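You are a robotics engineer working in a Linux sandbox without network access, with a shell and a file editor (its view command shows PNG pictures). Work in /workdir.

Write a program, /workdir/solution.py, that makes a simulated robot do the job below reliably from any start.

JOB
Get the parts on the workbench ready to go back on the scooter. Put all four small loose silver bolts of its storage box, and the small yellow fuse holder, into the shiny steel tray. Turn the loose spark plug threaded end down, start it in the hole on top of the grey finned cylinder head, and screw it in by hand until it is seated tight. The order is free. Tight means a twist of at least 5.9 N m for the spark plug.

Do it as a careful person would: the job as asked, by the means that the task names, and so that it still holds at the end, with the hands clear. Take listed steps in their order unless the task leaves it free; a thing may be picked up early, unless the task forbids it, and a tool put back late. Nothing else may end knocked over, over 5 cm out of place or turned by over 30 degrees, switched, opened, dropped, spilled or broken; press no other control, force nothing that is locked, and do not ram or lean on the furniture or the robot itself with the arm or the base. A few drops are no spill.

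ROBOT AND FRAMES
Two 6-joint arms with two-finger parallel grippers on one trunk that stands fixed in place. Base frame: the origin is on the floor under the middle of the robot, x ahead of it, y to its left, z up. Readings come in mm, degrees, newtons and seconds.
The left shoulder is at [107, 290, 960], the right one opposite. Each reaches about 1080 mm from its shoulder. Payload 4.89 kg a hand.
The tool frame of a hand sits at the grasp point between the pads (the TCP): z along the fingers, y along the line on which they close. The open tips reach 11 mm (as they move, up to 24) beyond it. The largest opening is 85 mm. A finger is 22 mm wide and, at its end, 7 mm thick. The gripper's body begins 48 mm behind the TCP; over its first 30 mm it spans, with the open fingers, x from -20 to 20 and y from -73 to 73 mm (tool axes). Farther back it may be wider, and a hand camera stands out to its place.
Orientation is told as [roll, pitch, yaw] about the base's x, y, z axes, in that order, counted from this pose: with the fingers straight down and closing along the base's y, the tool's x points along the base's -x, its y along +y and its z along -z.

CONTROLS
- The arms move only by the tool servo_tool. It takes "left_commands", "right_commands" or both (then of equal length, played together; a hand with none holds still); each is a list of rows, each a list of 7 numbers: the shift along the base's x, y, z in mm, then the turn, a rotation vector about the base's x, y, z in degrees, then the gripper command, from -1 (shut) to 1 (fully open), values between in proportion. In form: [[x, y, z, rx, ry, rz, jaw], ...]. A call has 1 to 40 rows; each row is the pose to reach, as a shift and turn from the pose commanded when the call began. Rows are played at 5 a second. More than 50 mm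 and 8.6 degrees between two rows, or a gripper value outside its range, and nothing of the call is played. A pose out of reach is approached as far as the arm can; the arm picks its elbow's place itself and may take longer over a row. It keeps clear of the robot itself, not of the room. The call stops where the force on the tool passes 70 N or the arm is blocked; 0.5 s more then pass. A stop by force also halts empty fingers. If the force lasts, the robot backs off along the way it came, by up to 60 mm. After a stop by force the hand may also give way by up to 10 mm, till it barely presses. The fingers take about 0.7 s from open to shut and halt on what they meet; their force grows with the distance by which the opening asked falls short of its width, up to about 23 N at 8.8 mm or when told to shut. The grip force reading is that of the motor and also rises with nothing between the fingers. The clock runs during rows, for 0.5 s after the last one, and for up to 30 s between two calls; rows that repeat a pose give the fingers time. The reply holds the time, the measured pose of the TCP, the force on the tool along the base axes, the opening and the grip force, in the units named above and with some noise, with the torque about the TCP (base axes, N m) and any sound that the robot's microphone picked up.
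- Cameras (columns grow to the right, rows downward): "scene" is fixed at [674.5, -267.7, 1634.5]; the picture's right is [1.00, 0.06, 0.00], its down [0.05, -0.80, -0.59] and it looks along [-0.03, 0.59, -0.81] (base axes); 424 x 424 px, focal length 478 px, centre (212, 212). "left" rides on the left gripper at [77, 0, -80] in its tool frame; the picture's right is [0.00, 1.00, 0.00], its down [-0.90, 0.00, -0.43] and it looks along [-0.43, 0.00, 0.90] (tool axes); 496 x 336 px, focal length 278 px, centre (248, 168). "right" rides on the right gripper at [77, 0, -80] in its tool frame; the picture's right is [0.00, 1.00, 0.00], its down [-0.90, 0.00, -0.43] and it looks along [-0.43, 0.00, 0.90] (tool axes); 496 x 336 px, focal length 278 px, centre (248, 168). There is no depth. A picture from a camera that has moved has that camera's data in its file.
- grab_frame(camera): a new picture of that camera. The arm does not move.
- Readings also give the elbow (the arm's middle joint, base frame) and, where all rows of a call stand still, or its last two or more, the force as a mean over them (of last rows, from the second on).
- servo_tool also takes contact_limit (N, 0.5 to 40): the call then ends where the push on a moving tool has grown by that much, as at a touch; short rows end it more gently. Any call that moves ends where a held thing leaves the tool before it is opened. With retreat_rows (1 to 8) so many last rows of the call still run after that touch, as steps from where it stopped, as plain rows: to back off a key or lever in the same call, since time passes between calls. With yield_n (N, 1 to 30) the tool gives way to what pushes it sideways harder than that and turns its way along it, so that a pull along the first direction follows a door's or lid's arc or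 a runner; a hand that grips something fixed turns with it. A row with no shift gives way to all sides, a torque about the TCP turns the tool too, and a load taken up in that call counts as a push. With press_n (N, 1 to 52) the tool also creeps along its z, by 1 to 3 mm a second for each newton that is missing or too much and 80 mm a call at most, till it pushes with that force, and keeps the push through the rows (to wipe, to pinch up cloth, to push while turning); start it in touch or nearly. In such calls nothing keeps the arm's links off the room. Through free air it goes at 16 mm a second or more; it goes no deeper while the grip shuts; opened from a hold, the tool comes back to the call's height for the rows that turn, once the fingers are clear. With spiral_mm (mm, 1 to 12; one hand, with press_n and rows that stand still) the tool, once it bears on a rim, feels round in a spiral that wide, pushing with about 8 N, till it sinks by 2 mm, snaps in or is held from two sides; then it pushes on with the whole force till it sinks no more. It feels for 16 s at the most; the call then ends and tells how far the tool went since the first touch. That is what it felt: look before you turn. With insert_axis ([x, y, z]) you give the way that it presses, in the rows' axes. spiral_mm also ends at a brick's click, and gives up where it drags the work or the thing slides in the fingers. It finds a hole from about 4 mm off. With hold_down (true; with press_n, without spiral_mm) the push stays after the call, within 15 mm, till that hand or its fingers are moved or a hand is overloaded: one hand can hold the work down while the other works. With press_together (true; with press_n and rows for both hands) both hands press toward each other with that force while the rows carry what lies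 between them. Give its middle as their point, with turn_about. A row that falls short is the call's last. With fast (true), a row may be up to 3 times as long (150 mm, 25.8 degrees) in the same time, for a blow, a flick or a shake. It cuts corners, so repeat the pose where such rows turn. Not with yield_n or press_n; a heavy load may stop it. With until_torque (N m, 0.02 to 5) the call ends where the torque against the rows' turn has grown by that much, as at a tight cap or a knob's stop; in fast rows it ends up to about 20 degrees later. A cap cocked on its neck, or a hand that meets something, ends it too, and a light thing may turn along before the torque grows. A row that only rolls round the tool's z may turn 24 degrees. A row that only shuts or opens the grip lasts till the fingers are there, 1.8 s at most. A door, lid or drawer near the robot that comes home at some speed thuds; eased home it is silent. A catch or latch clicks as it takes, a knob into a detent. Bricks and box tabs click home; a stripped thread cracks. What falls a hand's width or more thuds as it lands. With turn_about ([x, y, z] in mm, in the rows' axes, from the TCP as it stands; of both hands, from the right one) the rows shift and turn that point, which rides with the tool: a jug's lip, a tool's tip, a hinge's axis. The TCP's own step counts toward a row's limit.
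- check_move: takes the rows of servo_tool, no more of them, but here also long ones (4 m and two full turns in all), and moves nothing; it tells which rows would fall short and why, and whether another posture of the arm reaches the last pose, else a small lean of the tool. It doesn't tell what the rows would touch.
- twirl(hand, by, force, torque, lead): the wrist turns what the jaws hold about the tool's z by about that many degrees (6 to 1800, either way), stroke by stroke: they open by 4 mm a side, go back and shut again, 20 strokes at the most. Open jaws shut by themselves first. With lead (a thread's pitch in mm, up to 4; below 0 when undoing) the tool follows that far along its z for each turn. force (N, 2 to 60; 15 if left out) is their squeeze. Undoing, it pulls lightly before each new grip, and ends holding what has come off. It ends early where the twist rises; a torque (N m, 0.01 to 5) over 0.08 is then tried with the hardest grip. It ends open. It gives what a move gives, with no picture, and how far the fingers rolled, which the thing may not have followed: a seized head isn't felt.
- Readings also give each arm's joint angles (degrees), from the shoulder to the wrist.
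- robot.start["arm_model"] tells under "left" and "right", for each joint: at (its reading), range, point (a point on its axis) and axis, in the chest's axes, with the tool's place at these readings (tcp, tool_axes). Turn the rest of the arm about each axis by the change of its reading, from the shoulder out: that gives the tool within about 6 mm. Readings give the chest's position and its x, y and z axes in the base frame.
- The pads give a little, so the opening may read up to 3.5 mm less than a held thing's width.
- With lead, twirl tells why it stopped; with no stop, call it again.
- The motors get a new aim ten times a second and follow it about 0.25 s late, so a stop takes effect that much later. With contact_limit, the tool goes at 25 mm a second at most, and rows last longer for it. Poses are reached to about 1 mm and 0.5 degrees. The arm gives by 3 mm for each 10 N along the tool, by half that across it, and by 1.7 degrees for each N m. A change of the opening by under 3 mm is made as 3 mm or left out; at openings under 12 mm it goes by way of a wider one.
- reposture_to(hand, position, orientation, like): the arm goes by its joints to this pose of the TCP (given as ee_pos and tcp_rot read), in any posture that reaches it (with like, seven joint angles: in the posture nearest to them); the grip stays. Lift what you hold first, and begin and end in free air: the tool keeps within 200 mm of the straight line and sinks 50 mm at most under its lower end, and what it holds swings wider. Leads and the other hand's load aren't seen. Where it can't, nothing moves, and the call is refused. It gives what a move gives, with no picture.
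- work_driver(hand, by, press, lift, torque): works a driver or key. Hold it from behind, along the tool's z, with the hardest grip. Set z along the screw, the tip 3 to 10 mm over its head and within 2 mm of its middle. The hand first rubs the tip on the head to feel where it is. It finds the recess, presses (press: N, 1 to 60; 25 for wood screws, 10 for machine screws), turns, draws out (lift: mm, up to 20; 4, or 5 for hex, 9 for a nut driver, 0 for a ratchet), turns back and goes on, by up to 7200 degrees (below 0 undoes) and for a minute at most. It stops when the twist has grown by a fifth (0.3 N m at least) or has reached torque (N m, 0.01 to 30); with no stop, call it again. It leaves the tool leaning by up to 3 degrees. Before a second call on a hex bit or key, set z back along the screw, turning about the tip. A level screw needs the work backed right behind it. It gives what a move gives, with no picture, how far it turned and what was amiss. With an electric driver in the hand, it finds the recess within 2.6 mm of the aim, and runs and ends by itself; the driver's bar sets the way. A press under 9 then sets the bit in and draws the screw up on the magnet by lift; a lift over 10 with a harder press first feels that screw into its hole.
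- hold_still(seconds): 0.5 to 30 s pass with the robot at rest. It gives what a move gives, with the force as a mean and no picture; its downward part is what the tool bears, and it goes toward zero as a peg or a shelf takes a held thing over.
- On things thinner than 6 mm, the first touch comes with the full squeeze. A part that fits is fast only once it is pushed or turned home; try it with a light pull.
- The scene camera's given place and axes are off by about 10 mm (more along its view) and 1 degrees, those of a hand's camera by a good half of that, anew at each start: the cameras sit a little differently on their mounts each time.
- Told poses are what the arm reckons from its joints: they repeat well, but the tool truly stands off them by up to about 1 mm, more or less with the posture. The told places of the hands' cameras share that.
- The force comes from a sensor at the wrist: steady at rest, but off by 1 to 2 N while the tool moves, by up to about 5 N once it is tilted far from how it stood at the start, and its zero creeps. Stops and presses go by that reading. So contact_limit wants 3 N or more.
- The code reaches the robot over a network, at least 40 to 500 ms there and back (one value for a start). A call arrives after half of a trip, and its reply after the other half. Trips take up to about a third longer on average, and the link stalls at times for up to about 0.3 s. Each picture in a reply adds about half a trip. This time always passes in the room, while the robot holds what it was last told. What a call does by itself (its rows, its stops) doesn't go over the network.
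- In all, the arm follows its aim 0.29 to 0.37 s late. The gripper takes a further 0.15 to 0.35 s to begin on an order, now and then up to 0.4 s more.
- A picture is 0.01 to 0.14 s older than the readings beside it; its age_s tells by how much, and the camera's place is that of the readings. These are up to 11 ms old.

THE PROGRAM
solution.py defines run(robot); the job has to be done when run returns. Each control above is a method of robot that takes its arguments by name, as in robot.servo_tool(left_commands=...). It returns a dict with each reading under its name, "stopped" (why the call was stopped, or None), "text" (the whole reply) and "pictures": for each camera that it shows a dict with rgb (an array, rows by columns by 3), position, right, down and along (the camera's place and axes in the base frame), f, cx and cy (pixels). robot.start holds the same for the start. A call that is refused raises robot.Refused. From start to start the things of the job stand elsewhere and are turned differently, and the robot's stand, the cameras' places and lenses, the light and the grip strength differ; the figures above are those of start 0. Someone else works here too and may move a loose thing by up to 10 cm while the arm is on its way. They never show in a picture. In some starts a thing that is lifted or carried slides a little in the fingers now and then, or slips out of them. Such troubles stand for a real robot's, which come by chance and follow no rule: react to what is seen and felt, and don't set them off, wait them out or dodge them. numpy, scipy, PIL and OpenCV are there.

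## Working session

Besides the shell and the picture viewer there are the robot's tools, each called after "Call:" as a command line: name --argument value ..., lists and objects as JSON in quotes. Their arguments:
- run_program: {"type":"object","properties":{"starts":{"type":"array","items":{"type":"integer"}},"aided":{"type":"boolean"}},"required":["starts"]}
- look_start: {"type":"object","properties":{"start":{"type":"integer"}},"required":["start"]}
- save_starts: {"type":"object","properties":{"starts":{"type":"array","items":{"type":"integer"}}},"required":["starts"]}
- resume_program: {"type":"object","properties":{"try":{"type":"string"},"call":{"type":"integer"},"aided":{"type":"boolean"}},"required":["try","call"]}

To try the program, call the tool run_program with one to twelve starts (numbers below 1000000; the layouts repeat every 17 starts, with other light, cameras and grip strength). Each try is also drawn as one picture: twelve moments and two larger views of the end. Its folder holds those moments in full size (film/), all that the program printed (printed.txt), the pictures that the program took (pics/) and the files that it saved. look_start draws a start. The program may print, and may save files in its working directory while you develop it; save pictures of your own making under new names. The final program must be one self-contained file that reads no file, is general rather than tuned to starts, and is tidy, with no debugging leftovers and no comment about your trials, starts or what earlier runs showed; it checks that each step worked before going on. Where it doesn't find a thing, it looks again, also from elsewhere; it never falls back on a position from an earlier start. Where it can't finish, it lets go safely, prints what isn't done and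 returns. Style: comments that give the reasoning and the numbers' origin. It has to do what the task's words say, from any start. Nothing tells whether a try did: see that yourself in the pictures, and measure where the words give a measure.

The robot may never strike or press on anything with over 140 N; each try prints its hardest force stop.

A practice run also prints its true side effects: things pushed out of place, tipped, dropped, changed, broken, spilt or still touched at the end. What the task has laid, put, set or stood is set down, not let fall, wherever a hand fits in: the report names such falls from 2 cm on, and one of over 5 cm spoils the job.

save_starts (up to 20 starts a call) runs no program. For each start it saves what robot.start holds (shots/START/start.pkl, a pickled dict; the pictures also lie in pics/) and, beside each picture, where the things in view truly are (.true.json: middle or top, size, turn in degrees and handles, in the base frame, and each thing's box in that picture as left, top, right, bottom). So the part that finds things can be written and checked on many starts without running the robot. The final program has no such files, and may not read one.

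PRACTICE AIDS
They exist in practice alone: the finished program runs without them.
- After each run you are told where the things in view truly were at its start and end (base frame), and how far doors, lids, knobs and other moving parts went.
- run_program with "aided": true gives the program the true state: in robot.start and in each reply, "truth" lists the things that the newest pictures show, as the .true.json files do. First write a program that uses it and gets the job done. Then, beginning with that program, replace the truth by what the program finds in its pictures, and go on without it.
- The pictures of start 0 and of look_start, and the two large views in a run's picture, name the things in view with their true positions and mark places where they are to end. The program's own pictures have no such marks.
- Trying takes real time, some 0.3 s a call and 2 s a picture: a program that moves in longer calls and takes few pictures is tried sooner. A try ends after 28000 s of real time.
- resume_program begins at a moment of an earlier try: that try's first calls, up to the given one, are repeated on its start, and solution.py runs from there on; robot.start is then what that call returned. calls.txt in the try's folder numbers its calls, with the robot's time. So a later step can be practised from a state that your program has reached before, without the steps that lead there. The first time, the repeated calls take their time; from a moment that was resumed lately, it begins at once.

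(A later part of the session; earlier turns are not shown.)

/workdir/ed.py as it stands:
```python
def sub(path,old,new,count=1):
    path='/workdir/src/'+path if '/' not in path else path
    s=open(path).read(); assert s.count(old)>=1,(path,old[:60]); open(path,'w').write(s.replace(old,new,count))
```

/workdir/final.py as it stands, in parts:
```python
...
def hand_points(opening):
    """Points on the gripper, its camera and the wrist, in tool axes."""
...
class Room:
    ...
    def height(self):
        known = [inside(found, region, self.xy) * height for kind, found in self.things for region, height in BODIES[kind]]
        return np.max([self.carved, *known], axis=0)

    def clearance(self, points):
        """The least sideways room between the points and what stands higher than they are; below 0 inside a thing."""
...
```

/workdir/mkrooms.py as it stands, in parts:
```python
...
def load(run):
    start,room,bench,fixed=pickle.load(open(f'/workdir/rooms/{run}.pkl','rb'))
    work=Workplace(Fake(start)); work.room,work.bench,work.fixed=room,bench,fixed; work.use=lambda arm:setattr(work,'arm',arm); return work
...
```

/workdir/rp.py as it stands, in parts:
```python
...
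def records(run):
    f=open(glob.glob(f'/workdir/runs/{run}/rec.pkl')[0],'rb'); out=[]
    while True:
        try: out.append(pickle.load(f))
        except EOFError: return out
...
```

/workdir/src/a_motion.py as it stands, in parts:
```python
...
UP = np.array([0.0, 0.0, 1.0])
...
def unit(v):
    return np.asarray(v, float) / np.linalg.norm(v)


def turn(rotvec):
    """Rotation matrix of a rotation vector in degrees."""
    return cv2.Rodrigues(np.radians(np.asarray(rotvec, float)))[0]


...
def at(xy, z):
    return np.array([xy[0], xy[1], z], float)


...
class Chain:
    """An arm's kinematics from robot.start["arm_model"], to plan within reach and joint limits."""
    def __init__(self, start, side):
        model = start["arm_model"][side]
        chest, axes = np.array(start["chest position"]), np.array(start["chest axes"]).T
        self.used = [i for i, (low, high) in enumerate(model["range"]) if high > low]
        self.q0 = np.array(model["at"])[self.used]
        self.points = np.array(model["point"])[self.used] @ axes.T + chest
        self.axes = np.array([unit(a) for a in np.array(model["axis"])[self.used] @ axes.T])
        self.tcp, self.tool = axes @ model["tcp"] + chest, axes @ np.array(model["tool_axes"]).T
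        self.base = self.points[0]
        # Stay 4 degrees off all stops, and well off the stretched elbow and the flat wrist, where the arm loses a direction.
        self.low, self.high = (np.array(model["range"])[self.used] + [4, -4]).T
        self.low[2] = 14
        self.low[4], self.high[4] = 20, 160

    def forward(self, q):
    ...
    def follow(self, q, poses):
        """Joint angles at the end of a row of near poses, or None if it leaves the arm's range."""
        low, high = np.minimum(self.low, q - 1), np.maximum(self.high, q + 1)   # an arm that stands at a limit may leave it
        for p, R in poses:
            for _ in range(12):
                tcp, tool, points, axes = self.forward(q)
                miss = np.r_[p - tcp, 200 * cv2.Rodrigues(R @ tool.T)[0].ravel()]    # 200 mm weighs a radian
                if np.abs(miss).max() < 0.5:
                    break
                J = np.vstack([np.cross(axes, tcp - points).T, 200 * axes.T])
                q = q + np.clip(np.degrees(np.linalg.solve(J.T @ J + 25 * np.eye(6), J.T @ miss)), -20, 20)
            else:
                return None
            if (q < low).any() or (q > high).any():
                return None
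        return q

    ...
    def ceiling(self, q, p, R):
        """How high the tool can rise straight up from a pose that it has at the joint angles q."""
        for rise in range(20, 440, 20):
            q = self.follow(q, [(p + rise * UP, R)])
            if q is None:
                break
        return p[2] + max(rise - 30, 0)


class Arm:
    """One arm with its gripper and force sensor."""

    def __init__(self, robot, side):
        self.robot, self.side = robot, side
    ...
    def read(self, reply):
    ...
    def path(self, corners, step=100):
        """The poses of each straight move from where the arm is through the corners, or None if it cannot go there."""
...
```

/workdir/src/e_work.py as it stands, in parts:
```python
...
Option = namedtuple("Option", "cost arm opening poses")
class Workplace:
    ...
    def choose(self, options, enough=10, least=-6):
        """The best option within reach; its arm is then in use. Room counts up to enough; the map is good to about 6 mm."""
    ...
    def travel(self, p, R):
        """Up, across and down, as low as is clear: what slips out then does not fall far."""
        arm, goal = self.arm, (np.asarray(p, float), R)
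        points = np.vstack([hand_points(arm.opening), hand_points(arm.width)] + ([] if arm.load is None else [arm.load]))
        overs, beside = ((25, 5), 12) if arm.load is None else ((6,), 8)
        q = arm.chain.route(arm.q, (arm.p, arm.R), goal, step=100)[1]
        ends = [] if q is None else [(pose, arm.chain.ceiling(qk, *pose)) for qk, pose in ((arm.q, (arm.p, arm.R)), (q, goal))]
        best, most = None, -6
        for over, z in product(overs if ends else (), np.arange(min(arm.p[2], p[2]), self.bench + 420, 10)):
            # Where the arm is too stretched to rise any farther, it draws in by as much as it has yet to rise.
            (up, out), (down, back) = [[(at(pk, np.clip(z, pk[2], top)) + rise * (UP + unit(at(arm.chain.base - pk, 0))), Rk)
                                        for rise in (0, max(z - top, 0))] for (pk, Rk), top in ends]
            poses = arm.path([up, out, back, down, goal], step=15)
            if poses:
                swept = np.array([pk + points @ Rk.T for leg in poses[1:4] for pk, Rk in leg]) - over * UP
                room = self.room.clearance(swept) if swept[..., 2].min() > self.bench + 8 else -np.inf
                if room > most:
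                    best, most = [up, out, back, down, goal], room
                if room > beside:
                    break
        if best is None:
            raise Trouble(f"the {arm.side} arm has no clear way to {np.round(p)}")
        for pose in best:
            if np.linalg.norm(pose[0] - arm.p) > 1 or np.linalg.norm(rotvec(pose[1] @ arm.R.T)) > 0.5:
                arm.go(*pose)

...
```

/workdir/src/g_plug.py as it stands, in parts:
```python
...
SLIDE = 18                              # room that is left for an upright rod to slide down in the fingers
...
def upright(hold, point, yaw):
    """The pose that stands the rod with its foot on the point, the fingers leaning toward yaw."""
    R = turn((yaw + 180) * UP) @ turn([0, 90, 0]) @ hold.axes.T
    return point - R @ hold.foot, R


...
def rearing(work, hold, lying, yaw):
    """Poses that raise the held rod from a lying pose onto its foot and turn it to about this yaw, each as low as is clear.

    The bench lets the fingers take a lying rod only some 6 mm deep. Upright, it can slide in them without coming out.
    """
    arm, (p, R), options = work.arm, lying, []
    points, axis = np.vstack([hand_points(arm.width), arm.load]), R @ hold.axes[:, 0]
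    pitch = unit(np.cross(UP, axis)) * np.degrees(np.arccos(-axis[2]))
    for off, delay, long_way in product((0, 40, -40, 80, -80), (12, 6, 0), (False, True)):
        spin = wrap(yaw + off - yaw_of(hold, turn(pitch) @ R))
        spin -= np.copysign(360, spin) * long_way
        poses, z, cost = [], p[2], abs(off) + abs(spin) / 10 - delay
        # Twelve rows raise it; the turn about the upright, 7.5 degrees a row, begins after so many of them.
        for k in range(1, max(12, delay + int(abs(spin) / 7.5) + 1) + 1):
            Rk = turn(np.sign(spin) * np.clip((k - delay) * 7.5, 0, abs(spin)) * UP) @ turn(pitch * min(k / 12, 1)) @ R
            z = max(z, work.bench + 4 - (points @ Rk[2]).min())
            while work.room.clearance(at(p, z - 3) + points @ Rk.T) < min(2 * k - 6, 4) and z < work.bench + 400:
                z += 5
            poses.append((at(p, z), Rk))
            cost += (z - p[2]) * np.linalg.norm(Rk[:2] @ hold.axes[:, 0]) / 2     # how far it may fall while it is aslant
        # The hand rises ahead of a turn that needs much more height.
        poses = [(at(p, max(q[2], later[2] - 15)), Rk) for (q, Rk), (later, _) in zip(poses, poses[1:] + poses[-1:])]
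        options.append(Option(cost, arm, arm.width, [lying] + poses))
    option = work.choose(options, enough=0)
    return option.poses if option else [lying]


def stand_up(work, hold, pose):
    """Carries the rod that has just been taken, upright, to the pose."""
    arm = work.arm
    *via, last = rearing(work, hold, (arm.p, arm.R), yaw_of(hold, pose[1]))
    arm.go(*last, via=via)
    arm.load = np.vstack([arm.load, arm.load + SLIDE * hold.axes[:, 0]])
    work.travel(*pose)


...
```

```bash
cd /workdir && python - <<'E'
from rp import *
np.set_printoptions(precision=0,suppress=True,linewidth=220)
rec=records('042_start11')
for k in range(214,241):
    n,a,r=rec[k]
    if n=='check_move': print(k,r['text'][:300]); continue
    rows=a.get('right_commands',[[0]])
    print(k,n,len(rows),np.array(rows[-1]),r.get('right_ee_pos'),r.get('right_tcp_rot'),r.get('right_joint angles'),r.get('stopped'),[l for l in r['text'].split('\n') if 'short' in l][:1])
E
```

```text
214 every row is in reach
215 servo_tool 26 [  -4.  -15.  -41.    6.   56. -152.   -0.] [326.6, -83.9, 867.2] [15.2, 37.8, -62.2] [9.1, 1.2, 0.0, 149.2, 154.7, 49.9, 78.1] None []
216 servo_tool 3 [ -0.  -2.  -5.   4.  13. -14.  -0.] [326.4, -85.8, 862.6] [0.3, 44.9, -85.5] [5.9, 3.3, 0.0, 151.1, 156.3, 45.1, 92.3] None []
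217 servo_tool 1 [ -0.   0. -10.   0.   0.  -0.  -0.] [325.7, -85.6, 852.8] [-0.2, 45.2, -86.3] [5.9, 6.0, 0.0, 151.8, 159.7, 44.9, 93.0] None []
218 servo_tool 1 [ 1.  0. -0. -0. -0.  0. -0.] [326.3, -86.0, 852.6] [-0.2, 45.2, -86.3] [5.8, 6.0, 0.0, 151.7, 159.5, 44.9, 92.8] None []
219 servo_tool 8 [ -0.   0. -28.  -0.  -0.   0.  -0.] [326.4, -85.3, 824.8] [0.3, 44.9, -85.9] [6.1, 13.7, 0.0, 152.7, 168.8, 45.2, 93.1] None []
220 servo_tool 1 [ 0.  0.  0.  0.  0.  0. -1.] [326.4, -85.3, 825.1] [0.2, 44.9, -85.5] [6.0, 13.5, 0.0, 152.4, 167.7, 45.1, 92.4] None []
221 every row is in reach
222 every row is in reach
223 servo_tool 40 [  0.   0.  42. -58. -82.  78.  -1.] [326.7, -84.6, 866.3] [-0.2, -45.1, 15.4] [44.9, 19.9, 0.0, 151.8, 212.7, 110.6, 21.8] None []
224 servo_tool 9 [-0. -1.  0. -0. -0. 31. -1.] [326.4, -85.4, 866.6] [-0.6, -45.3, 46.9] [23.7, 19.5, 0.0, 159.9, 222.5, 74.3, -16.8] None []
225 servo_tool 3 [  0.   0. 120.   0.  -0.   0.  -1.] [326.3, -85.4, 866.5] [-0.6, -45.2, 46.8] [23.7, 19.5, 0.0, 159.9, 222.4, 74.3, -16.7] None ["right hand out of reach, approached as far as the arm can: row 1 (row 1: the arm would meet the robot's body; short by 40.0 mm and 0.0 degrees)"]
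226 servo_tool 3 [  0.   0. 120.   0.  -0.   0.  -1.] [326.3, -85.4, 866.5] [-0.6, -45.2, 46.8] [23.7, 19.5, 0.0, 159.9, 222.4, 74.3, -16.7] None ["right hand out of reach, approached as far as the arm can: row 1 (row 1: the arm would meet the robot's body; short by 40.0 mm and 0.0 degrees)"]
227 servo_tool 3 [  0.   0. 120.   0.  -0.   0.  -1.] [326.3, -85.4, 866.5] [-0.6, -45.2, 46.8] [23.7, 19.5, 0.0, 159.9, 222.4, 74.3, -16.7] None ["right hand out of reach, approached as far as the arm can: row 1 (row 1: the arm would meet the robot's body; short by 40.0 mm and 0.0 degrees)"]
228 servo_tool 1 [ 0.  0. 31.  0. -0. -0. -1.] [326.3, -85.4, 866.5] [-0.6, -45.2, 46.8] [23.7, 19.5, 0.0, 159.9, 222.4, 74.3, -16.7] None ["right hand out of reach, approached as far as the arm can: row 1 (row 1: the arm would meet the robot's body; short by 31.0 mm and 0.0 degrees)"]
229 servo_tool 1 [ 0.  0. 31.  0. -0. -0. -1.] [326.3, -85.4, 866.5] [-0.6, -45.2, 46.8] [23.7, 19.5, 0.0, 159.9, 222.4, 74.3, -16.7] None ["right hand out of reach, approached as far as the arm can: row 1 (row 1: the arm would meet the robot's body; short by 31.0 mm and 0.0 degrees)"]
230 servo_tool 1 [ 0.  0. 31.  0. -0. -0. -1.] [326.3, -85.4, 866.5] [-0.6, -45.2, 46.8] [23.7, 19.5, 0.0, 159.9, 222.4, 74.3, -16.7] None ["right hand out of reach, approached as far as the arm can: row 1 (row 1: the arm would meet the robot's body; short by 31.0 mm and 0.0 degrees)"]
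231 servo_tool 13 [  0.   0. -51.   0.  -0.  -0.  -1.] [326.3, -85.3, 855.7] [-0.6, -45.3, 46.8] [23.7, 23.7, 0.0, 159.9, 226.7, 74.3, -16.7] stopped in row 5 (right hand): the force on the tool changed by as much as was asked; the commanded pose now lies on the row's line, as far along as the tool got []
232 servo_tool 1 [ 0.  0.  0.  0.  0.  0. -0.] [326.2, -85.3, 855.7] [-0.6, -45.3, 46.8] [23.7, 23.8, 0.0, 159.9, 226.7, 74.3, -16.7] None []
233 servo_tool 1 [ 0.  0. 45. -0.  0.  0. -0.] [326.2, -85.5, 864.0] [-0.6, -45.3, 46.8] [23.7, 20.5, 0.0, 159.9, 223.5, 74.3, -16.7] None ["right hand out of reach, approached as far as the arm can: row 1 (row 1: the arm would meet the robot's body; short by 37.0 mm and 0.0 degrees)"]
234 right hand would fall short: row 1, 2, 3, 4, 5, 6, 7, 8, 9, 10, 11, 12, 13 (row 1: the arm would meet the robot's body; short by 21.0 mm and 5.0 degrees; another posture of the arm reaches the last pose)
235 right hand would fall short: row 1, 2, 3, 4, 5, 6, 7, 8, 9, 10, 11, 12, 13, 14, 15, 16 (row 1: the arm would meet the robot's body; short by 18.0 mm and 6.0 degrees; another posture of the arm reaches the last pose)
236 right hand would fall short: row 1, 2, 3, 4, 5, 6, 7, 8, 9 (row 1: the arm would meet the robot's body; short by 30.0 mm and 6.0 degrees; another posture of the arm reaches the last pose)
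237 every row is in reach
238 servo_tool 1 [ 0.  0. 10. -0.  0.  0. -0.] [326.2, -85.4, 864.0] [-0.6, -45.3, 46.8] [23.7, 20.5, 0.0, 159.9, 223.5, 74.3, -16.7] None ["right hand out of reach, approached as far as the arm can: row 1 (row 1: the arm would meet the robot's body; short by 10.0 mm and 0.0 degrees)"]
239 servo_tool 1 [ 0. -0. 10. -0.  0.  0. -0.] [326.2, -85.4, 864.0] [-0.6, -45.3, 46.8] [23.7, 20.5, 0.0, 159.9, 223.5, 74.3, -16.7] None ["right hand out of reach, approached as far as the arm can: row 1 (row 1: the arm would meet the robot's body; short by 10.0 mm and 0.0 degrees)"]
240 servo_tool 1 [ 0. -0. 10. -0.  0.  0. -0.] [326.2, -85.4, 864.0] [-0.6, -45.3, 46.8] [23.7, 20.5, 0.0, 159.9, 223.5, 74.3, -16.7] None ["right hand out of reach, approached as far as the arm can: row 1 (row 1: the arm would meet the robot's body; short by 10.0 mm and 0.0 degrees)"]
```

```bash
cd /workdir && ls runs | tail -45 | tr '\n' ' '; python - <<'E'
from rp import *
import sys; sys.path.insert(0,'src')
from a_motion import *
np.set_printoptions(precision=0,suppress=True,linewidth=220)
out=[]
for f in sorted(glob.glob('runs/0[34]*/rec.pkl')):
    run=f.split('/')[1]
    if int(run[:3])<33: continue
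    rec=records(run); st=rec[0][2]
    if 'arm_model' not in st: continue
    C={s:Chain(st,s) for s in('left','right')}
    for k,(n,a,r) in enumerate(rec):
        for s in C:
            if s+'_commands' in a:
                q=np.array(r[s+'_joint angles'])[C[s].used]; tcp,tool,pts,ax=C[s].forward(q); sg=[1,1 if s=='left' else -1,1]
                out.append((run,k,s,q,tcp*sg,pts*sg,'short' in r['text']))
pickle.dump(out,open('/tmp/real.pkl','wb'))
print(len(out))
for o in out:
    if o[-1]: print(o[0],o[1],o[2],o[3],o[4],o[5][3],o[5][4])
E
```

```text
022_start4 022_start5 022_start7 022_start8 023_start0 024_start0 025_start0 026_start0 026_start13 027_start0 027_start13 028_start0 029_start0 030_start1 030_start10 030_start13 030_start6 031_start6 032_start6 033_start1 033_start8 034_start13 034_start6 035_start1 035_start2 035_start3 035_start4 035_start5 035_start7 036_start10 036_start11 036_start12 036_start14 036_start15 036_start16 036_start8 036_start9 037_start11 038_start11 039_start11 040_start11 041_start11 042_start10 042_start11 043_start11 Traceback (most recent call last):
  File "<stdin>", line 15, in <module>
KeyError: 'right_joint angles'
```

```bash
cd /workdir && python - <<'E'
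from rp import *
import sys; sys.path.insert(0,'src')
from a_motion import *
np.set_printoptions(precision=0,suppress=True,linewidth=220)
out=[]
for f in sorted(glob.glob('runs/0[34]*/rec.pkl')):
    run=f.split('/')[1]
    if int(run[:3])<33: continue
    rec=records(run); st=rec[0][2]
    if 'arm_model' not in st: continue
    C={s:Chain(st,s) for s in('left','right')}
    for k,(n,a,r) in enumerate(rec):
        for s in C:
            if s+'_commands' in a and n=='servo_tool':
                q=np.array(r[s+'_joint angles'])[C[s].used]; tcp,tool,pts,ax=C[s].forward(q); sg=[1,1 if s=='left' else -1,1]
                out.append((run,k,s,q,tcp*sg,pts*sg,'short by' in r['text'],(tcp+tool@[77,0,-80])*sg))
pickle.dump(out,open('/tmp/real.pkl','wb'))
print(len(out))
for o in out:
    if o[6] and not o[0].startswith('042_start11'): print('SHORT',o[0],o[1],o[2],o[3],o[4],o[5][3],o[5][4])
Q=np.array([o[3] for o in out]); print(Q.min(0),Q.max(0))
for o in sorted(out,key=lambda o:-o[3][2])[:400:12]: print(o[0],o[1],o[2],o[3],o[4],o[5][3],o[5][4])
print()
for o in sorted(out,key=lambda o:min(o[5][3:,0]))[:400:12]: print(o[0],o[1],o[2],o[3],o[4],o[5][3],o[5][4])
E
```

```text
8230
[ -52.  -50.   17.   73.   42. -171.] [ 62.  76. 160. 229. 147. 157.]
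042_start11 224 right [ 24.  20. 160. 222.  74. -17.] [326.  85. 867.] [191. 355. 969.] [140. 239. 969.]
042_start11 240 right [ 24.  20. 160. 224.  74. -17.] [326.  85. 864.] [191. 355. 966.] [140. 239. 966.]
036_start9 117 left [  22.   18.  158.  213.  118. -148.] [395. 261. 863.] [207. 352. 973.] [159. 235. 973.]
036_start9 125 left [  22.   -2.  155.  190.  117. -149.] [395. 261. 925.] [ 206.  354. 1036.] [ 159.  236. 1036.]
042_start11 217 right [  6.   6. 152. 160.  45.  93.] [325.  86. 852.] [ 251.  393. 1020.] [ 238.  267. 1020.]
036_start11 525 right [ -4.  -7. 151. 143.  90. -91.] [349. 307. 825.] [ 240.  426. 1068.] [ 249.  300. 1068.]
035_start5 91 left [  24.   22.  149.  213.  108. -162.] [445. 179. 862.] [259. 322. 967.] [206. 207. 967.]
036_start14 93 left [  12.   25.  148.  218.  100. -170.] [492. 229. 852.] [278. 365. 955.] [251. 241. 955.]
034_start6 383 left [ 28. -15. 148. 133.  90. -38.] [245. 171. 864.] [ 215.  330. 1106.] [ 156.  218. 1106.]
035_start1 483 left [  8. -10. 146. 136.  90. -25.] [335. 249. 854.] [ 252.  388. 1096.] [ 236.  262. 1096.]
035_start1 482 left [  8. -12. 146. 133.  90. -24.] [335. 248. 864.] [ 253.  387. 1106.] [ 236.  261. 1106.]
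036_start14 344 left [ 15.  -6. 143. 138.  90.  14.] [339. 204. 855.] [ 275.  354. 1096.] [ 242.  232. 1096.]
036_start10 122 right [  38.   32.  141.  211.  115. -152.] [424.  90. 824.] [271. 243. 934.] [192. 144. 934.]
042_start11 98 right [  45.   31.  140.  207.  119. -146.] [392.  69. 825.] [253. 219. 937.] [163. 129. 937.]
036_start11 92 right [  45.   23.  140.  197.  120. -144.] [393.  68. 862.] [254. 214. 977.] [164. 124. 977.]
036_start16 604 right [  5.  -2. 139. 138.  90. -84.] [400. 256. 854.] [ 311.  392. 1096.] [ 300.  265. 1096.]
036_start16 551 right [ 18.   5. 138. 144.  90. -69.] [371. 176. 826.] [ 315.  327. 1068.] [ 275.  207. 1068.]
035_start1 94 left [  28.   25.  138.  204.  111. -158.] [493. 130. 864.] [316. 273. 969.] [255. 162. 969.]
036_start9 107 left [  2.   5. 138. 143.  90.  20.] [427. 272. 827.] [ 334.  402. 1070.] [ 329.  275. 1070.]
036_start11 480 right [  4.   6. 137. 143.  90.   4.] [432. 262. 829.] [ 338.  395. 1071.] [ 330.  269. 1071.]
036_start16 548 right [ 18.   1. 137. 138.  90. -69.] [370. 177. 854.] [ 314.  328. 1096.] [ 274.  208. 1096.]
035_start4 771 right [ 23.   7. 136. 143.  90. -75.] [363. 146. 825.] [ 321.  302. 1067.] [ 271.  185. 1067.]
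036_start14 455 left [  2.   7. 136. 143.  90. -19.] [443. 270. 826.] [ 348.  401. 1068.] [ 343.  274. 1068.]
036_start9 109 left [  2.  -2. 135. 134.  90.  20.] [427. 272. 872.] [ 331.  402. 1113.] [ 326.  275. 1113.]
036_start11 472 right [ 23.   8. 134. 142.  90.  26.] [375. 141. 826.] [ 333.  298. 1069.] [ 284.  181. 1069.]
036_start9 111 left [  3.  -8. 134. 126.  90.  20.] [411. 267. 908.] [ 317.  399. 1150.] [ 311.  273. 1150.]
035_start7 624 right [ 19.   9. 133. 143.  90. -70.] [400. 159. 826.] [ 347.  312. 1068.] [ 305.  193. 1068.]
036_start15 397 left [ 26.  10. 133. 142.  90. -64.] [370. 122. 826.] [ 335.  278. 1068.] [ 279.  164. 1068.]
036_start9 545 left [ 35.  10. 132. 142.  90. -56.] [319.  72. 826.] [ 311.  234. 1068.] [ 237.  130. 1068.]
036_start11 510 right [  3.  10. 132. 142.  90.   3.] [468. 262. 831.] [ 374.  395. 1072.] [ 367.  268. 1072.]
036_start16 637 left [ -1.   3. 131. 135.  90. -18.] [465. 291. 866.] [ 363.  417. 1109.] [ 365.  290. 1109.]
036_start9 544 left [ 35.   6. 131. 137.  90. -56.] [320.  71. 854.] [ 312.  233. 1096.] [ 238.  130. 1096.]
036_start15 394 left [ 26.   4. 130. 135.  90. -64.] [370. 121. 864.] [ 336.  278. 1107.] [ 281.  164. 1107.]
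036_start8 91 right [  44.   27.  130.  193.  119. -146.] [441.  21. 863.] [302. 172. 977.] [213.  81. 977.]

036_start9 389 left [ -52.  -48.  129.   81.   90. -163.] [ 270.  470. 1064.] [ 108.  470. 1305.] [ 208.  391. 1305.]
042_start11 239 right [ 24.  20. 160. 224.  74. -17.] [326.  85. 864.] [191. 355. 966.] [140. 239. 966.]
035_start5 924 left [ 15. -37. 118.  80.  90.  15.] [ 247.  232. 1119.] [ 185.  380. 1362.] [ 153.  257. 1362.]
034_start6 385 left [ 28. -13. 148. 136.  90. -38.] [246. 171. 854.] [ 216.  330. 1095.] [ 157.  218. 1095.]
034_start6 116 left [  21.   18.  158.  215.  116. -151.] [396. 261. 863.] [205. 357. 972.] [159. 239. 972.]
036_start9 119 left [  22.   21.  158.  216.  118. -148.] [397. 261. 852.] [208. 353. 964.] [161. 235. 964.]
036_start16 105 right [ 28. -29. 114.  85.  90.  28.] [ 249.  168. 1119.] [ 222.  328. 1362.] [ 163.  215. 1362.]
042_start11 94 right [  45.   25.  140.  201.  119. -146.] [393.  69. 853.] [254. 218. 967.] [165. 128. 967.]
036_start9 370 left [ -28.  -15.  156.  140.   90. -109.] [334. 412. 825.] [ 187.  479. 1068.] [ 246.  366. 1068.]
036_start15 747 left [-39. -32. 112.  80.  90. -39.] [ 350.  480. 1150.] [ 190.  515. 1391.] [ 270.  416. 1391.]
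036_start12 498 left [-39. -32. 111.  80.  90. -39.] [ 350.  480. 1150.] [ 191.  517. 1392.] [ 271.  418. 1392.]
035_start4 2 right [-39. -32. 111.  80.  90. -39.] [ 350.  479. 1150.] [ 191.  516. 1392.] [ 270.  417. 1392.]
036_start12 618 left [-39. -32. 111.  80.  90. -39.] [ 350.  479. 1150.] [ 191.  516. 1392.] [ 271.  417. 1392.]
036_start11 1 left [-39. -32. 111.  80.  90. -39.] [ 349.  480. 1149.] [ 191.  517. 1391.] [ 271.  418. 1391.]
036_start10 450 left [-39. -32. 111.  80.  90. -39.] [ 350.  479. 1149.] [ 191.  517. 1392.] [ 271.  418. 1392.]
035_start1 2 right [-39. -32. 111.  80.  90. -39.] [ 350.  480. 1150.] [ 192.  517. 1392.] [ 271.  418. 1392.]
033_start1 2 right [-39. -32. 111.  80.  90. -39.] [ 350.  479. 1151.] [ 192.  516. 1393.] [ 271.  417. 1393.]
036_start15 782 left [-39. -32. 111.  80.  90. -38.] [ 349.  480. 1149.] [ 192.  516. 1391.] [ 271.  417. 1391.]
036_start12 37 left [-39. -32. 111.  80.  90. -38.] [ 350.  479. 1150.] [ 192.  516. 1392.] [ 271.  417. 1392.]
035_start5 37 left [-39. -32. 111.  80.  90. -39.] [ 350.  480. 1150.] [ 192.  516. 1391.] [ 271.  417. 1391.]
042_start10 1 left [-39. -32. 111.  80.  90. -39.] [ 350.  480. 1150.] [ 192.  517. 1393.] [ 271.  418. 1393.]
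033_start8 42 right [ 19. -29. 114.  85.  90.  19.] [ 286.  200. 1119.] [ 234.  353. 1362.] [ 192.  233. 1362.]
036_start10 125 right [  38.   15.  140.  194.  115. -152.] [424.  90. 904.] [ 271.  243. 1014.] [ 192.  144. 1014.]
034_start13 553 right [-39. -31. 111.  79.  90. -39.] [ 349.  480. 1150.] [ 192.  518. 1393.] [ 272.  419. 1393.]
035_start2 252 right [-38. -32. 111.  80.  90. -39.] [ 350.  479. 1150.] [ 192.  516. 1392.] [ 272.  417. 1392.]
035_start3 38 right [-38. -32. 111.  80.  90. -39.] [ 350.  480. 1150.] [ 193.  516. 1391.] [ 271.  417. 1391.]
035_start7 388 left [-38. -32. 111.  80.  90. -38.] [ 351.  478. 1150.] [ 193.  516. 1392.] [ 272.  417. 1392.]
035_start7 529 left [-38. -32. 111.  80.  90. -38.] [ 350.  479. 1149.] [ 193.  516. 1391.] [ 272.  417. 1391.]
036_start8 257 right [-39. -31. 111.  80.  90. -39.] [ 351.  480. 1149.] [ 193.  518. 1392.] [ 273.  419. 1392.]
036_start9 38 right [-39. -31. 111.  80.  90. -38.] [ 351.  481. 1150.] [ 193.  518. 1392.] [ 272.  418. 1392.]
036_start12 398 right [-39. -31. 111.  80.  90. -38.] [ 351.  481. 1151.] [ 193.  518. 1393.] [ 273.  419. 1393.]
035_start1 38 right [-39. -31. 111.  80.  90. -38.] [ 351.  481. 1151.] [ 193.  517. 1393.] [ 273.  418. 1393.]
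036_start15 783 left [-38. -31. 111.  80.  90. -38.] [ 350.  480. 1150.] [ 194.  517. 1393.] [ 273.  417. 1393.]
042_start10 117 right [  39.   26.  140.  204.  115. -151.] [426.  89. 853.] [273. 241. 962.] [194. 141. 962.]
```

```bash
cd /workdir && python - <<'E'
import sys; sys.path.insert(0,'src')
from a_motion import *
import pickle, re
np.set_printoptions(precision=0,suppress=True,linewidth=220)
start, S = pickle.load(open('selfc.pkl','rb'))
C={s:Chain(start,s) for s in('left','right')}
def allowed(q,pts): return q[2]<=157 and q[3]>=70 and q[4]<=150 and pts[3:,0].min()>=150
n=0
for side,qs,text in S:
    m=re.search(r'\(row (\d+): ([^;]*);',text)
    k=int(m.group(1))-1 if m else len(qs)-1
    A=[allowed(q,C[side].forward(q)[2]) for q in qs[:k+1]]
    if m and all(A): print(side,qs[k],m.group(2),C[side].forward(qs[k])[2][2:])
    if not m: n+=not all(A)
print('needlessly excluded',n)
out=pickle.load(open('/tmp/real.pkl','rb'))
for o in out:
    if not allowed(o[3],o[5]): print(o[0],o[1],o[2],o[3],o[4],o[5][3],o[5][4])
E
```

```text
right [ -34.  -31.  138.   73.   73. -117.] the arm would meet the robot's body [[-117. -291. 1324.]
 [ 193. -502. 1209.]
 [ 264. -397. 1209.]
 [ 306. -390. 1074.]]
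needlessly excluded 164
034_start13 523 right [ 19. -36. 117.  81.  90.  19.] [ 239.  218. 1120.] [ 188.  370. 1363.] [ 147.  249. 1363.]
034_start6 115 left [  18.   11.  157.  203.  112. -133.] [398. 262. 867.] [210. 363. 993.] [169. 242. 993.]
034_start6 116 left [  21.   18.  158.  215.  116. -151.] [396. 261. 863.] [205. 357. 972.] [159. 239. 972.]
034_start6 117 left [  21.   22.  158.  219.  115. -152.] [396. 261. 853.] [204. 358. 962.] [159. 239. 962.]
034_start6 118 left [  21.   22.  158.  219.  115. -152.] [397. 261. 853.] [205. 358. 961.] [160. 239. 961.]
034_start6 119 left [  21.   22.  158.  218.  116. -151.] [396. 261. 853.] [205. 357. 962.] [159. 238. 962.]
034_start6 120 left [  20.   32.  158.  229.  115. -152.] [397. 261. 825.] [204. 359. 934.] [160. 240. 934.]
034_start6 121 left [  20.   32.  158.  229.  115. -152.] [397. 261. 825.] [204. 359. 934.] [160. 240. 934.]
034_start6 123 left [  20.    4.  157.  199.  115. -152.] [396. 262. 905.] [ 204.  359. 1014.] [ 159.  240. 1014.]
036_start10 525 right [ 18. -36. 117.  81.  90.  18.] [ 241.  217. 1119.] [ 189.  370. 1362.] [ 149.  249. 1362.]
036_start9 117 left [  22.   18.  158.  213.  118. -148.] [395. 261. 863.] [207. 352. 973.] [159. 235. 973.]
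036_start9 118 left [  22.   21.  158.  216.  118. -148.] [395. 261. 853.] [207. 353. 965.] [160. 235. 965.]
036_start9 119 left [  22.   21.  158.  216.  118. -148.] [397. 261. 852.] [208. 353. 964.] [161. 235. 964.]
036_start9 120 left [  22.   22.  158.  216.  118. -148.] [396. 262. 853.] [208. 353. 963.] [160. 235. 963.]
036_start9 121 left [  22.   22.  158.  216.  117. -149.] [396. 261. 852.] [207. 354. 963.] [160. 236. 963.]
036_start9 122 left [  22.   31.  158.  226.  117. -149.] [396. 261. 825.] [207. 354. 936.] [160. 236. 936.]
036_start9 123 left [  22.   31.  158.  226.  117. -149.] [395. 261. 825.] [207. 353. 936.] [159. 236. 936.]
036_start9 389 left [ -52.  -48.  129.   81.   90. -163.] [ 270.  470. 1064.] [ 108.  470. 1305.] [ 208.  391. 1305.]
036_start9 502 left [-34. -50. 145.  95.  90. 157.] [270. 399. 956.] [ 117.  450. 1198.] [ 188.  344. 1198.]
036_start9 512 left [-19. -26. 158. 124. 102. 125.] [243. 394. 828.] [ 159.  446. 1077.] [ 200.  326. 1077.]
036_start9 513 left [-19. -26. 159. 124. 102. 125.] [242. 394. 828.] [ 159.  446. 1077.] [ 199.  326. 1077.]
042_start11 223 right [ 45.  20. 152. 213. 111.  22.] [327.  85. 866.] [198. 273. 972.] [108. 183. 972.]
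042_start11 224 right [ 24.  20. 160. 222.  74. -17.] [326.  85. 867.] [191. 355. 969.] [140. 239. 969.]
042_start11 225 right [ 24.  20. 160. 222.  74. -17.] [326.  85. 866.] [191. 355. 969.] [140. 239. 969.]
042_start11 226 right [ 24.  20. 160. 222.  74. -17.] [326.  85. 866.] [191. 355. 969.] [140. 239. 969.]
042_start11 227 right [ 24.  20. 160. 222.  74. -17.] [326.  85. 866.] [191. 355. 969.] [140. 239. 969.]
042_start11 228 right [ 24.  20. 160. 222.  74. -17.] [326.  85. 866.] [191. 355. 969.] [140. 239. 969.]
042_start11 229 right [ 24.  20. 160. 222.  74. -17.] [326.  85. 866.] [191. 355. 969.] [140. 239. 969.]
042_start11 230 right [ 24.  20. 160. 222.  74. -17.] [326.  85. 866.] [191. 355. 969.] [140. 239. 969.]
042_start11 231 right [ 24.  24. 160. 227.  74. -17.] [326.  85. 856.] [191. 355. 958.] [140. 239. 958.]
042_start11 232 right [ 24.  24. 160. 227.  74. -17.] [326.  85. 856.] [191. 355. 958.] [140. 239. 958.]
042_start11 233 right [ 24.  20. 160. 224.  74. -17.] [326.  85. 864.] [191. 355. 966.] [140. 239. 966.]
042_start11 238 right [ 24.  20. 160. 224.  74. -17.] [326.  85. 864.] [191. 355. 966.] [140. 239. 966.]
042_start11 239 right [ 24.  20. 160. 224.  74. -17.] [326.  85. 864.] [191. 355. 966.] [140. 239. 966.]
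042_start11 240 right [ 24.  20. 160. 224.  74. -17.] [326.  85. 864.] [191. 355. 966.] [140. 239. 966.]
```

```bash
cd /workdir && cp -r src src_043 && python - <<'E'
from ed import sub
sub('src/a_motion.py','''        self.low[2] = 14
        self.low[4], self.high[4] = 20, 160
''','''        self.low[2], self.low[4] = 14, 20
        # Past these angles the wrist meets the shoulder, the hand the upper arm, and the camera the forearm.
        self.high[2], self.low[3], self.high[4] = 158, 70, 150
''')
sub('src/a_motion.py','''        low, high = np.minimum(self.low, q - 1), np.maximum(self.high, q + 1)   # an arm that stands at a limit may leave it
''','''        # The wrist has to stay in front of the trunk. An arm that stands at a limit may leave it.
        low, high = np.minimum(self.low, q - 1), np.maximum(self.high, q + 1)
        trunk = min(self.base[0] + 80, self.forward(q)[2][4, 0] - 2)
''')
sub('src/a_motion.py','''            if (q < low).any() or (q > high).any():
''','''            if (q < low).any() or (q > high).any() or points[4, 0] < trunk:
''')
s=open('src/g_plug.py').read()
a=s.index('    arm, (p, R), options = work.arm, lying, []'); b=s.index('def stand_up')
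s=s[:a]+'''    arm, (p, R), axis, options = work.arm, lying, hold.axes[:, 0], []
    hand, pitch = hand_points(arm.width), unit(np.cross(UP, R @ axis)) * np.degrees(np.arccos(-R[2] @ axis))
    for off, share in product((0, 40, -40, 80, -80), (1, 0.5, 0)):
        # This share of the rod's rise comes before the hand turns about the upright.
        legs = arm.path([lying, (p + 40 * UP, turn(share * pitch) @ R), (p + 80 * UP, upright(hold, p, yaw + off)[1])])
        poses, z, cost = [], p[2], abs(off)
        for k, (_, Rk) in enumerate(legs[1] + legs[2] if legs else ()):
            erect = max(-Rk[2] @ axis, 0)
            points = np.vstack([hand, arm.load, arm.load + SLIDE * erect ** 2 * axis]) @ Rk.T
            z = max(z, work.bench + 4 - points[:, 2].min())
            while work.room.clearance(at(p, z - 3) + points) < min(2 * k - 4, 4) and z < work.bench + 400:
                z += 5
            poses.append((at(p, z), Rk))
            cost += 3 + (z - p[2]) * (1 - erect ** 2) / 2       # how long it takes, and how far the rod may fall while aslant
        # The hand rises ahead of a turn that needs much more height, and has to get away upward at the end.
        poses += [(at(p, z + rise), Rk) for rise in (0, 60) if legs]
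        poses[:-2] = [(at(p, max(q[2], later[2] - 15)), Rk) for (q, Rk), (later, _) in zip(poses[:-2], poses[1:])]
        options += [Option(cost, arm, arm.width, [lying] + poses)] * bool(legs)
    option = work.choose(options, enough=0)
    return option.poses[:-2] if option else [lying]


'''+s[b:]
open('src/g_plug.py','w').write(s)
E
python t_r.py
```

```text
034_start13 plug 1 right want 40 0.6s got 40 24 4 5 7 9 11 13 16 18 21 24 27 30 34 37 40 ..56
034_start13 spanner 90 left want -55 0.5s got -90 1  ..0
034_start13 spanner 90 left want 5 0.4s got -90 1  ..0
034_start6 plug 1 right want 65 0.6s got 65 23 4 6 8 11 13 16 19 22 25 28 31 35 38 42 45 ..56
034_start6 spanner 90 left want -43 0.6s got 37 24 5 10 15 19 22 25 27 27 29 35 41 48 54 61 68 ..95
034_start6 spanner 90 left want 17 0.7s got 17 23 5 10 14 18 21 23 24 29 36 42 49 56 62 69 75 ..95
035_start1 plug 1 left want -7 0.6s got -7 25 4 5 6 8 9 11 14 16 18 21 24 27 30 33 37 ..55
035_start1 spanner 90 left want -47 0.6s got -47 27 10 22 89 104 104 104 104 104 104 104 104 104 104 104 104 ..104
035_start1 spanner 90 left want 13 0.7s got -67 22 10 22 89 104 104 104 104 104 104 104 104 104 104 104 104 ..104
035_start2 plug 3 right want 49 0.6s got 49 24 4 6 7 9 12 14 16 19 22 25 28 31 34 38 41 ..56
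035_start2 spanner 90 left want -53 0.6s got -53 25 10 22 89 104 104 104 104 104 104 104 104 104 104 104 104 ..104
035_start2 spanner 90 left want 7 0.3s got -73 20 10 22 89 104 104 104 104 104 104 104 104 104 104 104 104 ..104
035_start3 plug 1 right want 45 0.3s got 45 24 4 5 7 9 11 14 16 19 22 24 28 31 34 37 41 ..56
035_start3 spanner 90 left want -54 0.3s got -54 25 10 22 229 244 244 244 244 244 244 244 244 244 244 244 244 ..244
035_start3 spanner 90 left want 6 0.4s got -74 20 10 22 229 244 244 244 244 244 244 244 244 244 244 244 244 ..244
035_start4 plug 2 right want 49 0.3s got 49 24 4 6 7 9 12 14 16 19 22 25 28 31 34 38 41 ..56
035_start4 spanner 90 left want -53 0.4s got -53 25 10 22 33 44 54 63 72 80 87 92 95 96 96 96 96 ..96
035_start4 spanner 90 left want 7 0.4s got -73 20 10 22 33 44 54 63 72 80 87 92 95 96 96 96 96 ..96
035_start5 plug 1 left want -5 0.3s got -5 25 4 5 6 8 9 11 13 16 18 21 24 27 30 33 37 ..55
035_start5 spanner 90 left want -45 0.3s got 35 24 5 10 15 19 22 25 26 27 29 35 41 48 55 61 68 ..95
035_start5 spanner 90 left want 15 0.5s got -65 22 10 22 154 169 169 169 169 169 169 169 169 169 169 169 169 ..169
035_start7 plug 1 left want -12 0.4s got -12 25 4 5 6 8 10 11 14 16 18 21 24 27 30 34 37 ..55
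035_start7 spanner 90 left want -52 0.5s got -52 26 10 22 89 104 104 104 104 104 104 104 104 104 104 104 104 ..104
035_start7 spanner 90 left want 8 0.5s got 8 22 5 10 14 18 21 22 27 34 41 47 54 61 105 120 130 ..150
036_start10 spanner 90 left want -54 0.5s got -54 25 10 22 154 169 169 169 169 169 169 169 169 169 169 169 169 ..169
036_start10 spanner 90 left want 6 0.5s got -74 20 10 22 154 169 169 169 169 169 169 169 169 169 169 169 169 ..169
036_start11 plug 1 right want 46 0.4s got 46 24 4 6 7 9 11 14 16 19 22 25 28 31 34 38 41 ..56
036_start11 spanner 90 left want -63 0.4s got -103 14 5 13 26 39 51 62 73 82 89 94 97 97 97 ..97
036_start11 spanner 90 left want -3 0.4s got -43 28 10 22 33 44 54 63 72 80 87 92 95 96 96 96 96 ..96
036_start12 plug 47 left want 6 0.4s got 6 24 4 5 7 9 11 13 16 19 21 24 27 30 34 37 41 ..56
036_start12 spanner 134 left want -34 0.3s got -74 17 5 10 21 31 41 51 60 69 77 84 89 94 96 97 97 ..97
036_start12 spanner 134 left want 26 0.3s got -54 15 5 11 24 36 108 123 123 123 123 123 123 123 123 123 ..123
036_start14 plug 1 left want 0 0.2s got 0 25 4 5 6 13 13 13 13 16 18 21 24 27 30 33 37 ..55
036_start14 spanner 90 left want -40 0.4s got 40 25 5 10 14 18 22 24 26 28 28 32 38 44 50 57 63 ..95
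036_start14 spanner 90 left want 20 0.4s got -60 18 108 123 123 128 128 128 128 128 128 128 128 128 128 128 128 ..128
036_start15 plug 1 right want 65 0.3s got 65 23 4 6 8 11 13 16 19 22 25 28 32 35 38 42 45 ..56
036_start15 spanner 90 left want -37 0.4s got -37 30 10 22 33 104 119 119 119 119 119 119 119 119 119 119 119 ..119
036_start15 spanner 90 left want 23 0.3s got 23 23 5 10 15 19 22 24 25 28 34 41 47 54 61 68 74 ..95
036_start16 spanner 90 left want -58 0.4s got -58 24 10 22 34 49 59 63 72 80 87 92 95 96 96 96 96 ..96
036_start16 spanner 90 left want 2 0.4s got -38 29 10 22 34 49 59 63 72 80 87 92 95 96 96 96 96 ..96
036_start8 plug -1 right want 48 0.3s got 48 24 4 6 7 9 12 14 17 19 22 25 28 31 35 38 41 ..56
036_start8 spanner 90 left want -58 0.3s got -98 15 5 11 236 251 251 251 251 251 251 251 251 251 251 251 ..251
036_start8 spanner 90 left want 2 0.4s got -78 19 10 233 248 248 248 248 248 248 248 248 248 248 248 248 248 ..248
036_start9 plug 1 right want 65 0.4s got 65 23 4 6 8 11 13 16 19 22 25 28 32 35 38 42 45 ..56
036_start9 spanner 90 left want -43 0.4s got -83 17 10 22 224 239 239 239 239 239 239 239 239 239 239 239 239 ..239
036_start9 spanner 90 left want 17 0.5s got -63 23 10 22 224 239 239 239 239 239 239 239 239 239 239 239 239 ..239
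```

```bash
cd /workdir && python - <<'E'
from ed import sub
sub('src/g_plug.py','''        # The hand rises ahead of a turn that needs much more height, and has to get away upward at the end.
        poses += [(at(p, z + rise), Rk) for rise in (0, 60) if legs]
        poses[:-2] = [(at(p, max(q[2], later[2] - 15)), Rk) for (q, Rk), (later, _) in zip(poses[:-2], poses[1:])]
        options += [Option(cost, arm, arm.width, [lying] + poses)] * bool(legs)
    option = work.choose(options, enough=0)
    return option.poses[:-2] if option else [lying]
''','''        # The hand rises ahead of a turn that needs much more height.
        poses = [(at(p, max(q[2], later[2] - 15)), Rk) for (q, Rk), (later, _) in zip(poses, poses[1:] + poses[-1:])]
        if poses:
            options.append(Option(cost, arm, arm.width, [lying] + poses))
    option = work.choose(options, enough=0)
    return option.poses if option else [lying]
''')
sub('src/e_work.py','''            # Where the arm is too stretched to rise any farther, it draws in by as much as it has yet to rise.
            (up, out), (down, back) = [[(at(pk, np.clip(z, pk[2], top)) + rise * (UP + unit(at(arm.chain.base - pk, 0))), Rk)
''','''            # Where the arm is too stretched or folded to rise any farther, it eases by as much as it has yet to rise.
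            (up, out), (down, back) = [[(at(pk, np.clip(z, pk[2], top)) + rise * (UP + arm.chain.easing(pk)), Rk)
''')
sub('src/a_motion.py','''        return p[2] + max(rise - 30, 0)
''','''        return p[2] + max(rise - 30, 0)

    def easing(self, p):
        """The level direction from a place toward the middle of the arm's reach."""
        offset = at(p - self.base, 0)
        return unit(offset) * np.sign(550 - np.linalg.norm(offset))
''')
E
cat dm.py; python t_r.py | grep spanner > /tmp/new.txt; mv src src_new; cp -r src_043 src; python t_r.py | grep spanner > /tmp/old.txt; rm -r src; mv src_new src; paste -d'\n' /tmp/old.txt /tmp/new.txt
```

```text
import sys,pickle,cv2,numpy as np,glob
def load(n):
    return pickle.load(open(glob.glob(f'/workdir/runs/01[567]_start{n}/data.pkl')[0],'rb'))
ALL=[0,6,13,18,19,20,21,22,24,25,26,27,28,29,31,32,33,34,9,16,12]
def sheet(ims,cols,out,labels=None,scale=1):
    ims=[np.ascontiguousarray(cv2.resize(np.clip(i,0,255).astype(np.uint8),None,fx=scale,fy=scale,interpolation=cv2.INTER_CUBIC if scale>1 else cv2.INTER_AREA)) for i in ims]
    ims=[i if i.ndim==3 else cv2.cvtColor(i,cv2.COLOR_GRAY2RGB) for i in ims]
    if labels:
        for i,l in zip(ims,labels): cv2.putText(i,str(l),(3,13),0,0.45,(255,255,0),1)
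    h=max(i.shape[0] for i in ims); w=max(i.shape[1] for i in ims)
    ims=[cv2.copyMakeBorder(i,0,h-i.shape[0],0,w-i.shape[1],0) for i in ims]
    while len(ims)%cols: ims.append(np.zeros_like(ims[0]))
    cv2.imwrite(out,np.vstack([np.hstack(ims[r:r+cols]) for r in range(0,len(ims),cols)])[...,::-1])
sys.path.insert(0,'/workdir/src')
np.set_printoptions(precision=2,suppress=True,linewidth=160)
def views(n,tags=None):
    from b_views import View,Camera
    d=load(n); bench,M=pickle.load(open('/workdir/cal.pkl','rb'))[n]
    C={s:Camera() for s in M}; V=[]
    for s in d['shots']:
        v=View(s['pic'],C[s['side']],s['width']); v.shot=s; v.rgb=s['pic']['rgb'].astype(np.float32); V.append(v)
    for s in C: C[s].mount[:]=M[s]; C[s].learn_wood([v for v in V if v.camera is C[s] and v.shot['tag'] in('survey','calib')])
    return d,bench,[v for v in V if tags is None or v.shot['tag'] in tags]
def things(d,name): return [t for t in d['T'] if t['name']==name]
034_start13 spanner 90 left want -55 0.2s got -55 13 12 26 38 49 58 66 73 77 80 80 80 80 ..80
034_start13 spanner 90 left want -55 0.3s got -90 1  ..0
034_start13 spanner 90 left want 5 0.2s got 5 14 12 26 38 49 58 66 73 77 80 80 80 80 80 ..80
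034_start13 spanner 90 left want 5 0.3s got -90 1  ..0
034_start6 spanner 90 left want -43 0.2s got -43 13 12 26 38 49 58 66 73 77 80 80 80 80 ..80
034_start6 spanner 90 left want -43 0.3s got 37 24 5 10 15 19 22 25 27 27 29 35 41 48 54 61 68 ..95
034_start6 spanner 90 left want 17 0.2s got 17 16 12 26 38 49 58 66 73 77 80 95 95 95 95 95 95 ..95
034_start6 spanner 90 left want 17 0.3s got 17 23 5 10 14 18 21 23 24 29 36 42 49 56 62 69 75 ..95
035_start1 spanner 90 left want -47 0.2s got -47 13 12 26 38 49 58 66 73 77 80 80 80 80 ..80
035_start1 spanner 90 left want -47 0.3s got -47 27 10 22 89 104 104 104 104 104 104 104 104 104 104 104 104 ..104
035_start1 spanner 90 left want 13 0.2s got 13 15 12 26 38 49 58 66 73 77 80 80 80 80 80 80 ..80
035_start1 spanner 90 left want 13 0.3s got -67 22 10 22 89 104 104 104 104 104 104 104 104 104 104 104 104 ..104
035_start2 spanner 90 left want -53 0.2s got -53 13 12 26 38 49 58 66 73 77 80 80 80 80 ..80
035_start2 spanner 90 left want -53 0.3s got -53 25 10 22 89 104 104 104 104 104 104 104 104 104 104 104 104 ..104
035_start2 spanner 90 left want 7 0.2s got 7 14 12 26 38 49 58 66 73 77 80 80 80 80 80 ..80
035_start2 spanner 90 left want 7 0.3s got -73 20 10 22 89 104 104 104 104 104 104 104 104 104 104 104 104 ..104
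035_start3 spanner 90 left want -54 0.2s got -54 13 12 26 38 49 58 66 73 77 80 80 80 80 ..80
035_start3 spanner 90 left want -54 0.3s got -54 25 10 22 229 244 244 244 244 244 244 244 244 244 244 244 244 ..244
035_start3 spanner 90 left want 6 0.2s got 6 14 12 26 38 49 58 66 73 77 80 80 80 80 80 ..80
035_start3 spanner 90 left want 6 0.3s got -74 20 10 22 229 244 244 244 244 244 244 244 244 244 244 244 244 ..244
035_start4 spanner 90 left want -53 0.2s got -53 18 12 26 38 49 58 66 73 77 80 80 80 80 80 80 80 ..80
035_start4 spanner 90 left want -53 0.3s got -53 25 10 22 33 44 54 63 72 80 87 92 95 96 96 96 96 ..96
035_start4 spanner 90 left want 7 0.2s got 7 26 12 26 38 49 58 66 73 77 80 80 80 80 80 80 80 ..80
035_start4 spanner 90 left want 7 0.3s got -73 20 10 22 33 44 54 63 72 80 87 92 95 96 96 96 96 ..96
035_start5 spanner 90 left want -45 0.2s got -45 13 12 26 38 49 58 66 73 77 80 80 80 80 ..80
035_start5 spanner 90 left want -45 0.3s got 35 24 5 10 15 19 22 25 26 27 29 35 41 48 55 61 68 ..95
035_start5 spanner 90 left want 15 0.2s got 15 16 12 26 38 49 58 66 73 77 80 80 135 150 150 150 150 ..150
035_start5 spanner 90 left want 15 0.4s got -65 22 10 22 154 169 169 169 169 169 169 169 169 169 169 169 169 ..169
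035_start7 spanner 90 left want -52 0.2s got -52 13 12 26 38 49 58 66 73 77 80 80 80 80 ..80
035_start7 spanner 90 left want -52 0.3s got -52 26 10 22 89 104 104 104 104 104 104 104 104 104 104 104 104 ..104
035_start7 spanner 90 left want 8 0.2s got 8 15 12 26 38 49 58 66 73 110 135 155 170 180 180 180 ..180
035_start7 spanner 90 left want 8 0.3s got 8 22 5 10 14 18 21 22 27 34 41 47 54 61 105 120 130 ..150
036_start10 spanner 90 left want -54 0.2s got -54 13 12 26 38 49 58 66 73 77 80 80 80 80 ..80
036_start10 spanner 90 left want -54 0.3s got -54 25 10 22 154 169 169 169 169 169 169 169 169 169 169 169 169 ..169
036_start10 spanner 90 left want 6 0.2s got 6 14 12 26 38 49 58 66 73 77 80 80 80 80 80 ..80
036_start10 spanner 90 left want 6 0.3s got -74 20 10 22 154 169 169 169 169 169 169 169 169 169 169 169 169 ..169
036_start11 spanner 90 left want -63 0.2s got -63 17 12 26 38 49 58 66 73 77 80 80 80 80 80 80 80 ..80
036_start11 spanner 90 left want -63 0.3s got -103 14 5 13 26 39 51 62 73 82 89 94 97 97 97 ..97
036_start11 spanner 90 left want -3 0.2s got -3 25 12 26 38 49 58 66 73 77 80 80 80 80 80 80 80 ..80
036_start11 spanner 90 left want -3 0.3s got -43 28 10 22 33 44 54 63 72 80 87 92 95 96 96 96 96 ..96
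036_start12 spanner 134 left want -34 0.2s got -74 13 12 26 38 49 58 66 73 77 80 80 80 80 ..80
036_start12 spanner 134 left want -34 0.3s got -74 17 5 10 21 31 41 51 60 69 77 84 89 94 96 97 97 ..97
036_start12 spanner 134 left want 26 0.2s got 26 13 12 26 38 49 58 66 73 77 80 80 80 80 ..80
036_start12 spanner 134 left want 26 0.3s got -54 15 5 11 24 36 108 123 123 123 123 123 123 123 123 123 ..123
036_start14 spanner 90 left want -40 0.2s got -40 13 12 26 38 49 58 66 73 77 80 80 80 80 ..80
036_start14 spanner 90 left want -40 0.3s got 40 25 5 10 14 18 22 24 26 28 28 32 38 44 50 57 63 ..95
036_start14 spanner 90 left want 20 0.2s got 20 16 12 26 38 49 58 66 73 77 80 80 80 80 80 80 80 ..80
036_start14 spanner 90 left want 20 0.3s got -60 18 108 123 123 128 128 128 128 128 128 128 128 128 128 128 128 ..128
036_start15 spanner 90 left want -37 0.2s got -37 13 12 26 38 49 58 66 73 77 80 80 80 80 ..80
036_start15 spanner 90 left want -37 0.3s got -37 30 10 22 33 104 119 119 119 119 119 119 119 119 119 119 119 ..119
036_start15 spanner 90 left want 23 0.2s got 23 17 12 26 38 49 58 66 73 77 80 80 80 80 80 80 80 ..80
036_start15 spanner 90 left want 23 0.3s got 23 23 5 10 15 19 22 24 25 28 34 41 47 54 61 68 74 ..95
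036_start16 spanner 90 left want -58 0.2s got -58 18 12 26 49 64 64 66 73 77 80 80 80 80 80 80 80 ..80
036_start16 spanner 90 left want -58 0.3s got -58 24 10 22 34 49 59 63 72 80 87 92 95 96 96 96 96 ..96
036_start16 spanner 90 left want 2 0.2s got 2 26 12 26 49 64 64 66 73 77 80 80 80 80 80 80 80 ..80
036_start16 spanner 90 left want 2 0.3s got -38 29 10 22 34 49 59 63 72 80 87 92 95 96 96 96 96 ..96
036_start8 spanner 90 left want -58 0.2s got -98 13 12 26 38 49 58 66 73 77 80 80 80 80 ..80
036_start8 spanner 90 left want -58 0.3s got -98 15 5 11 236 251 251 251 251 251 251 251 251 251 251 251 ..251
036_start8 spanner 90 left want 2 0.3s got 2 14 97 97 97 97 97 97 97 97 97 97 97 97 97 ..97
036_start8 spanner 90 left want 2 0.4s got -78 19 10 233 248 248 248 248 248 248 248 248 248 248 248 248 248 ..248
036_start9 spanner 90 left want -43 0.2s got -43 13 12 26 38 49 58 66 73 77 80 80 80 80 ..80
036_start9 spanner 90 left want -43 0.3s got -83 17 10 22 224 239 239 239 239 239 239 239 239 239 239 239 239 ..239
036_start9 spanner 90 left want 17 0.2s got 17 16 12 26 38 49 58 66 73 77 80 95 95 95 95 95 95 ..95
036_start9 spanner 90 left want 17 0.3s got -63 23 10 22 224 239 239 239 239 239 239 239 239 239 239 239 239 ..239
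```

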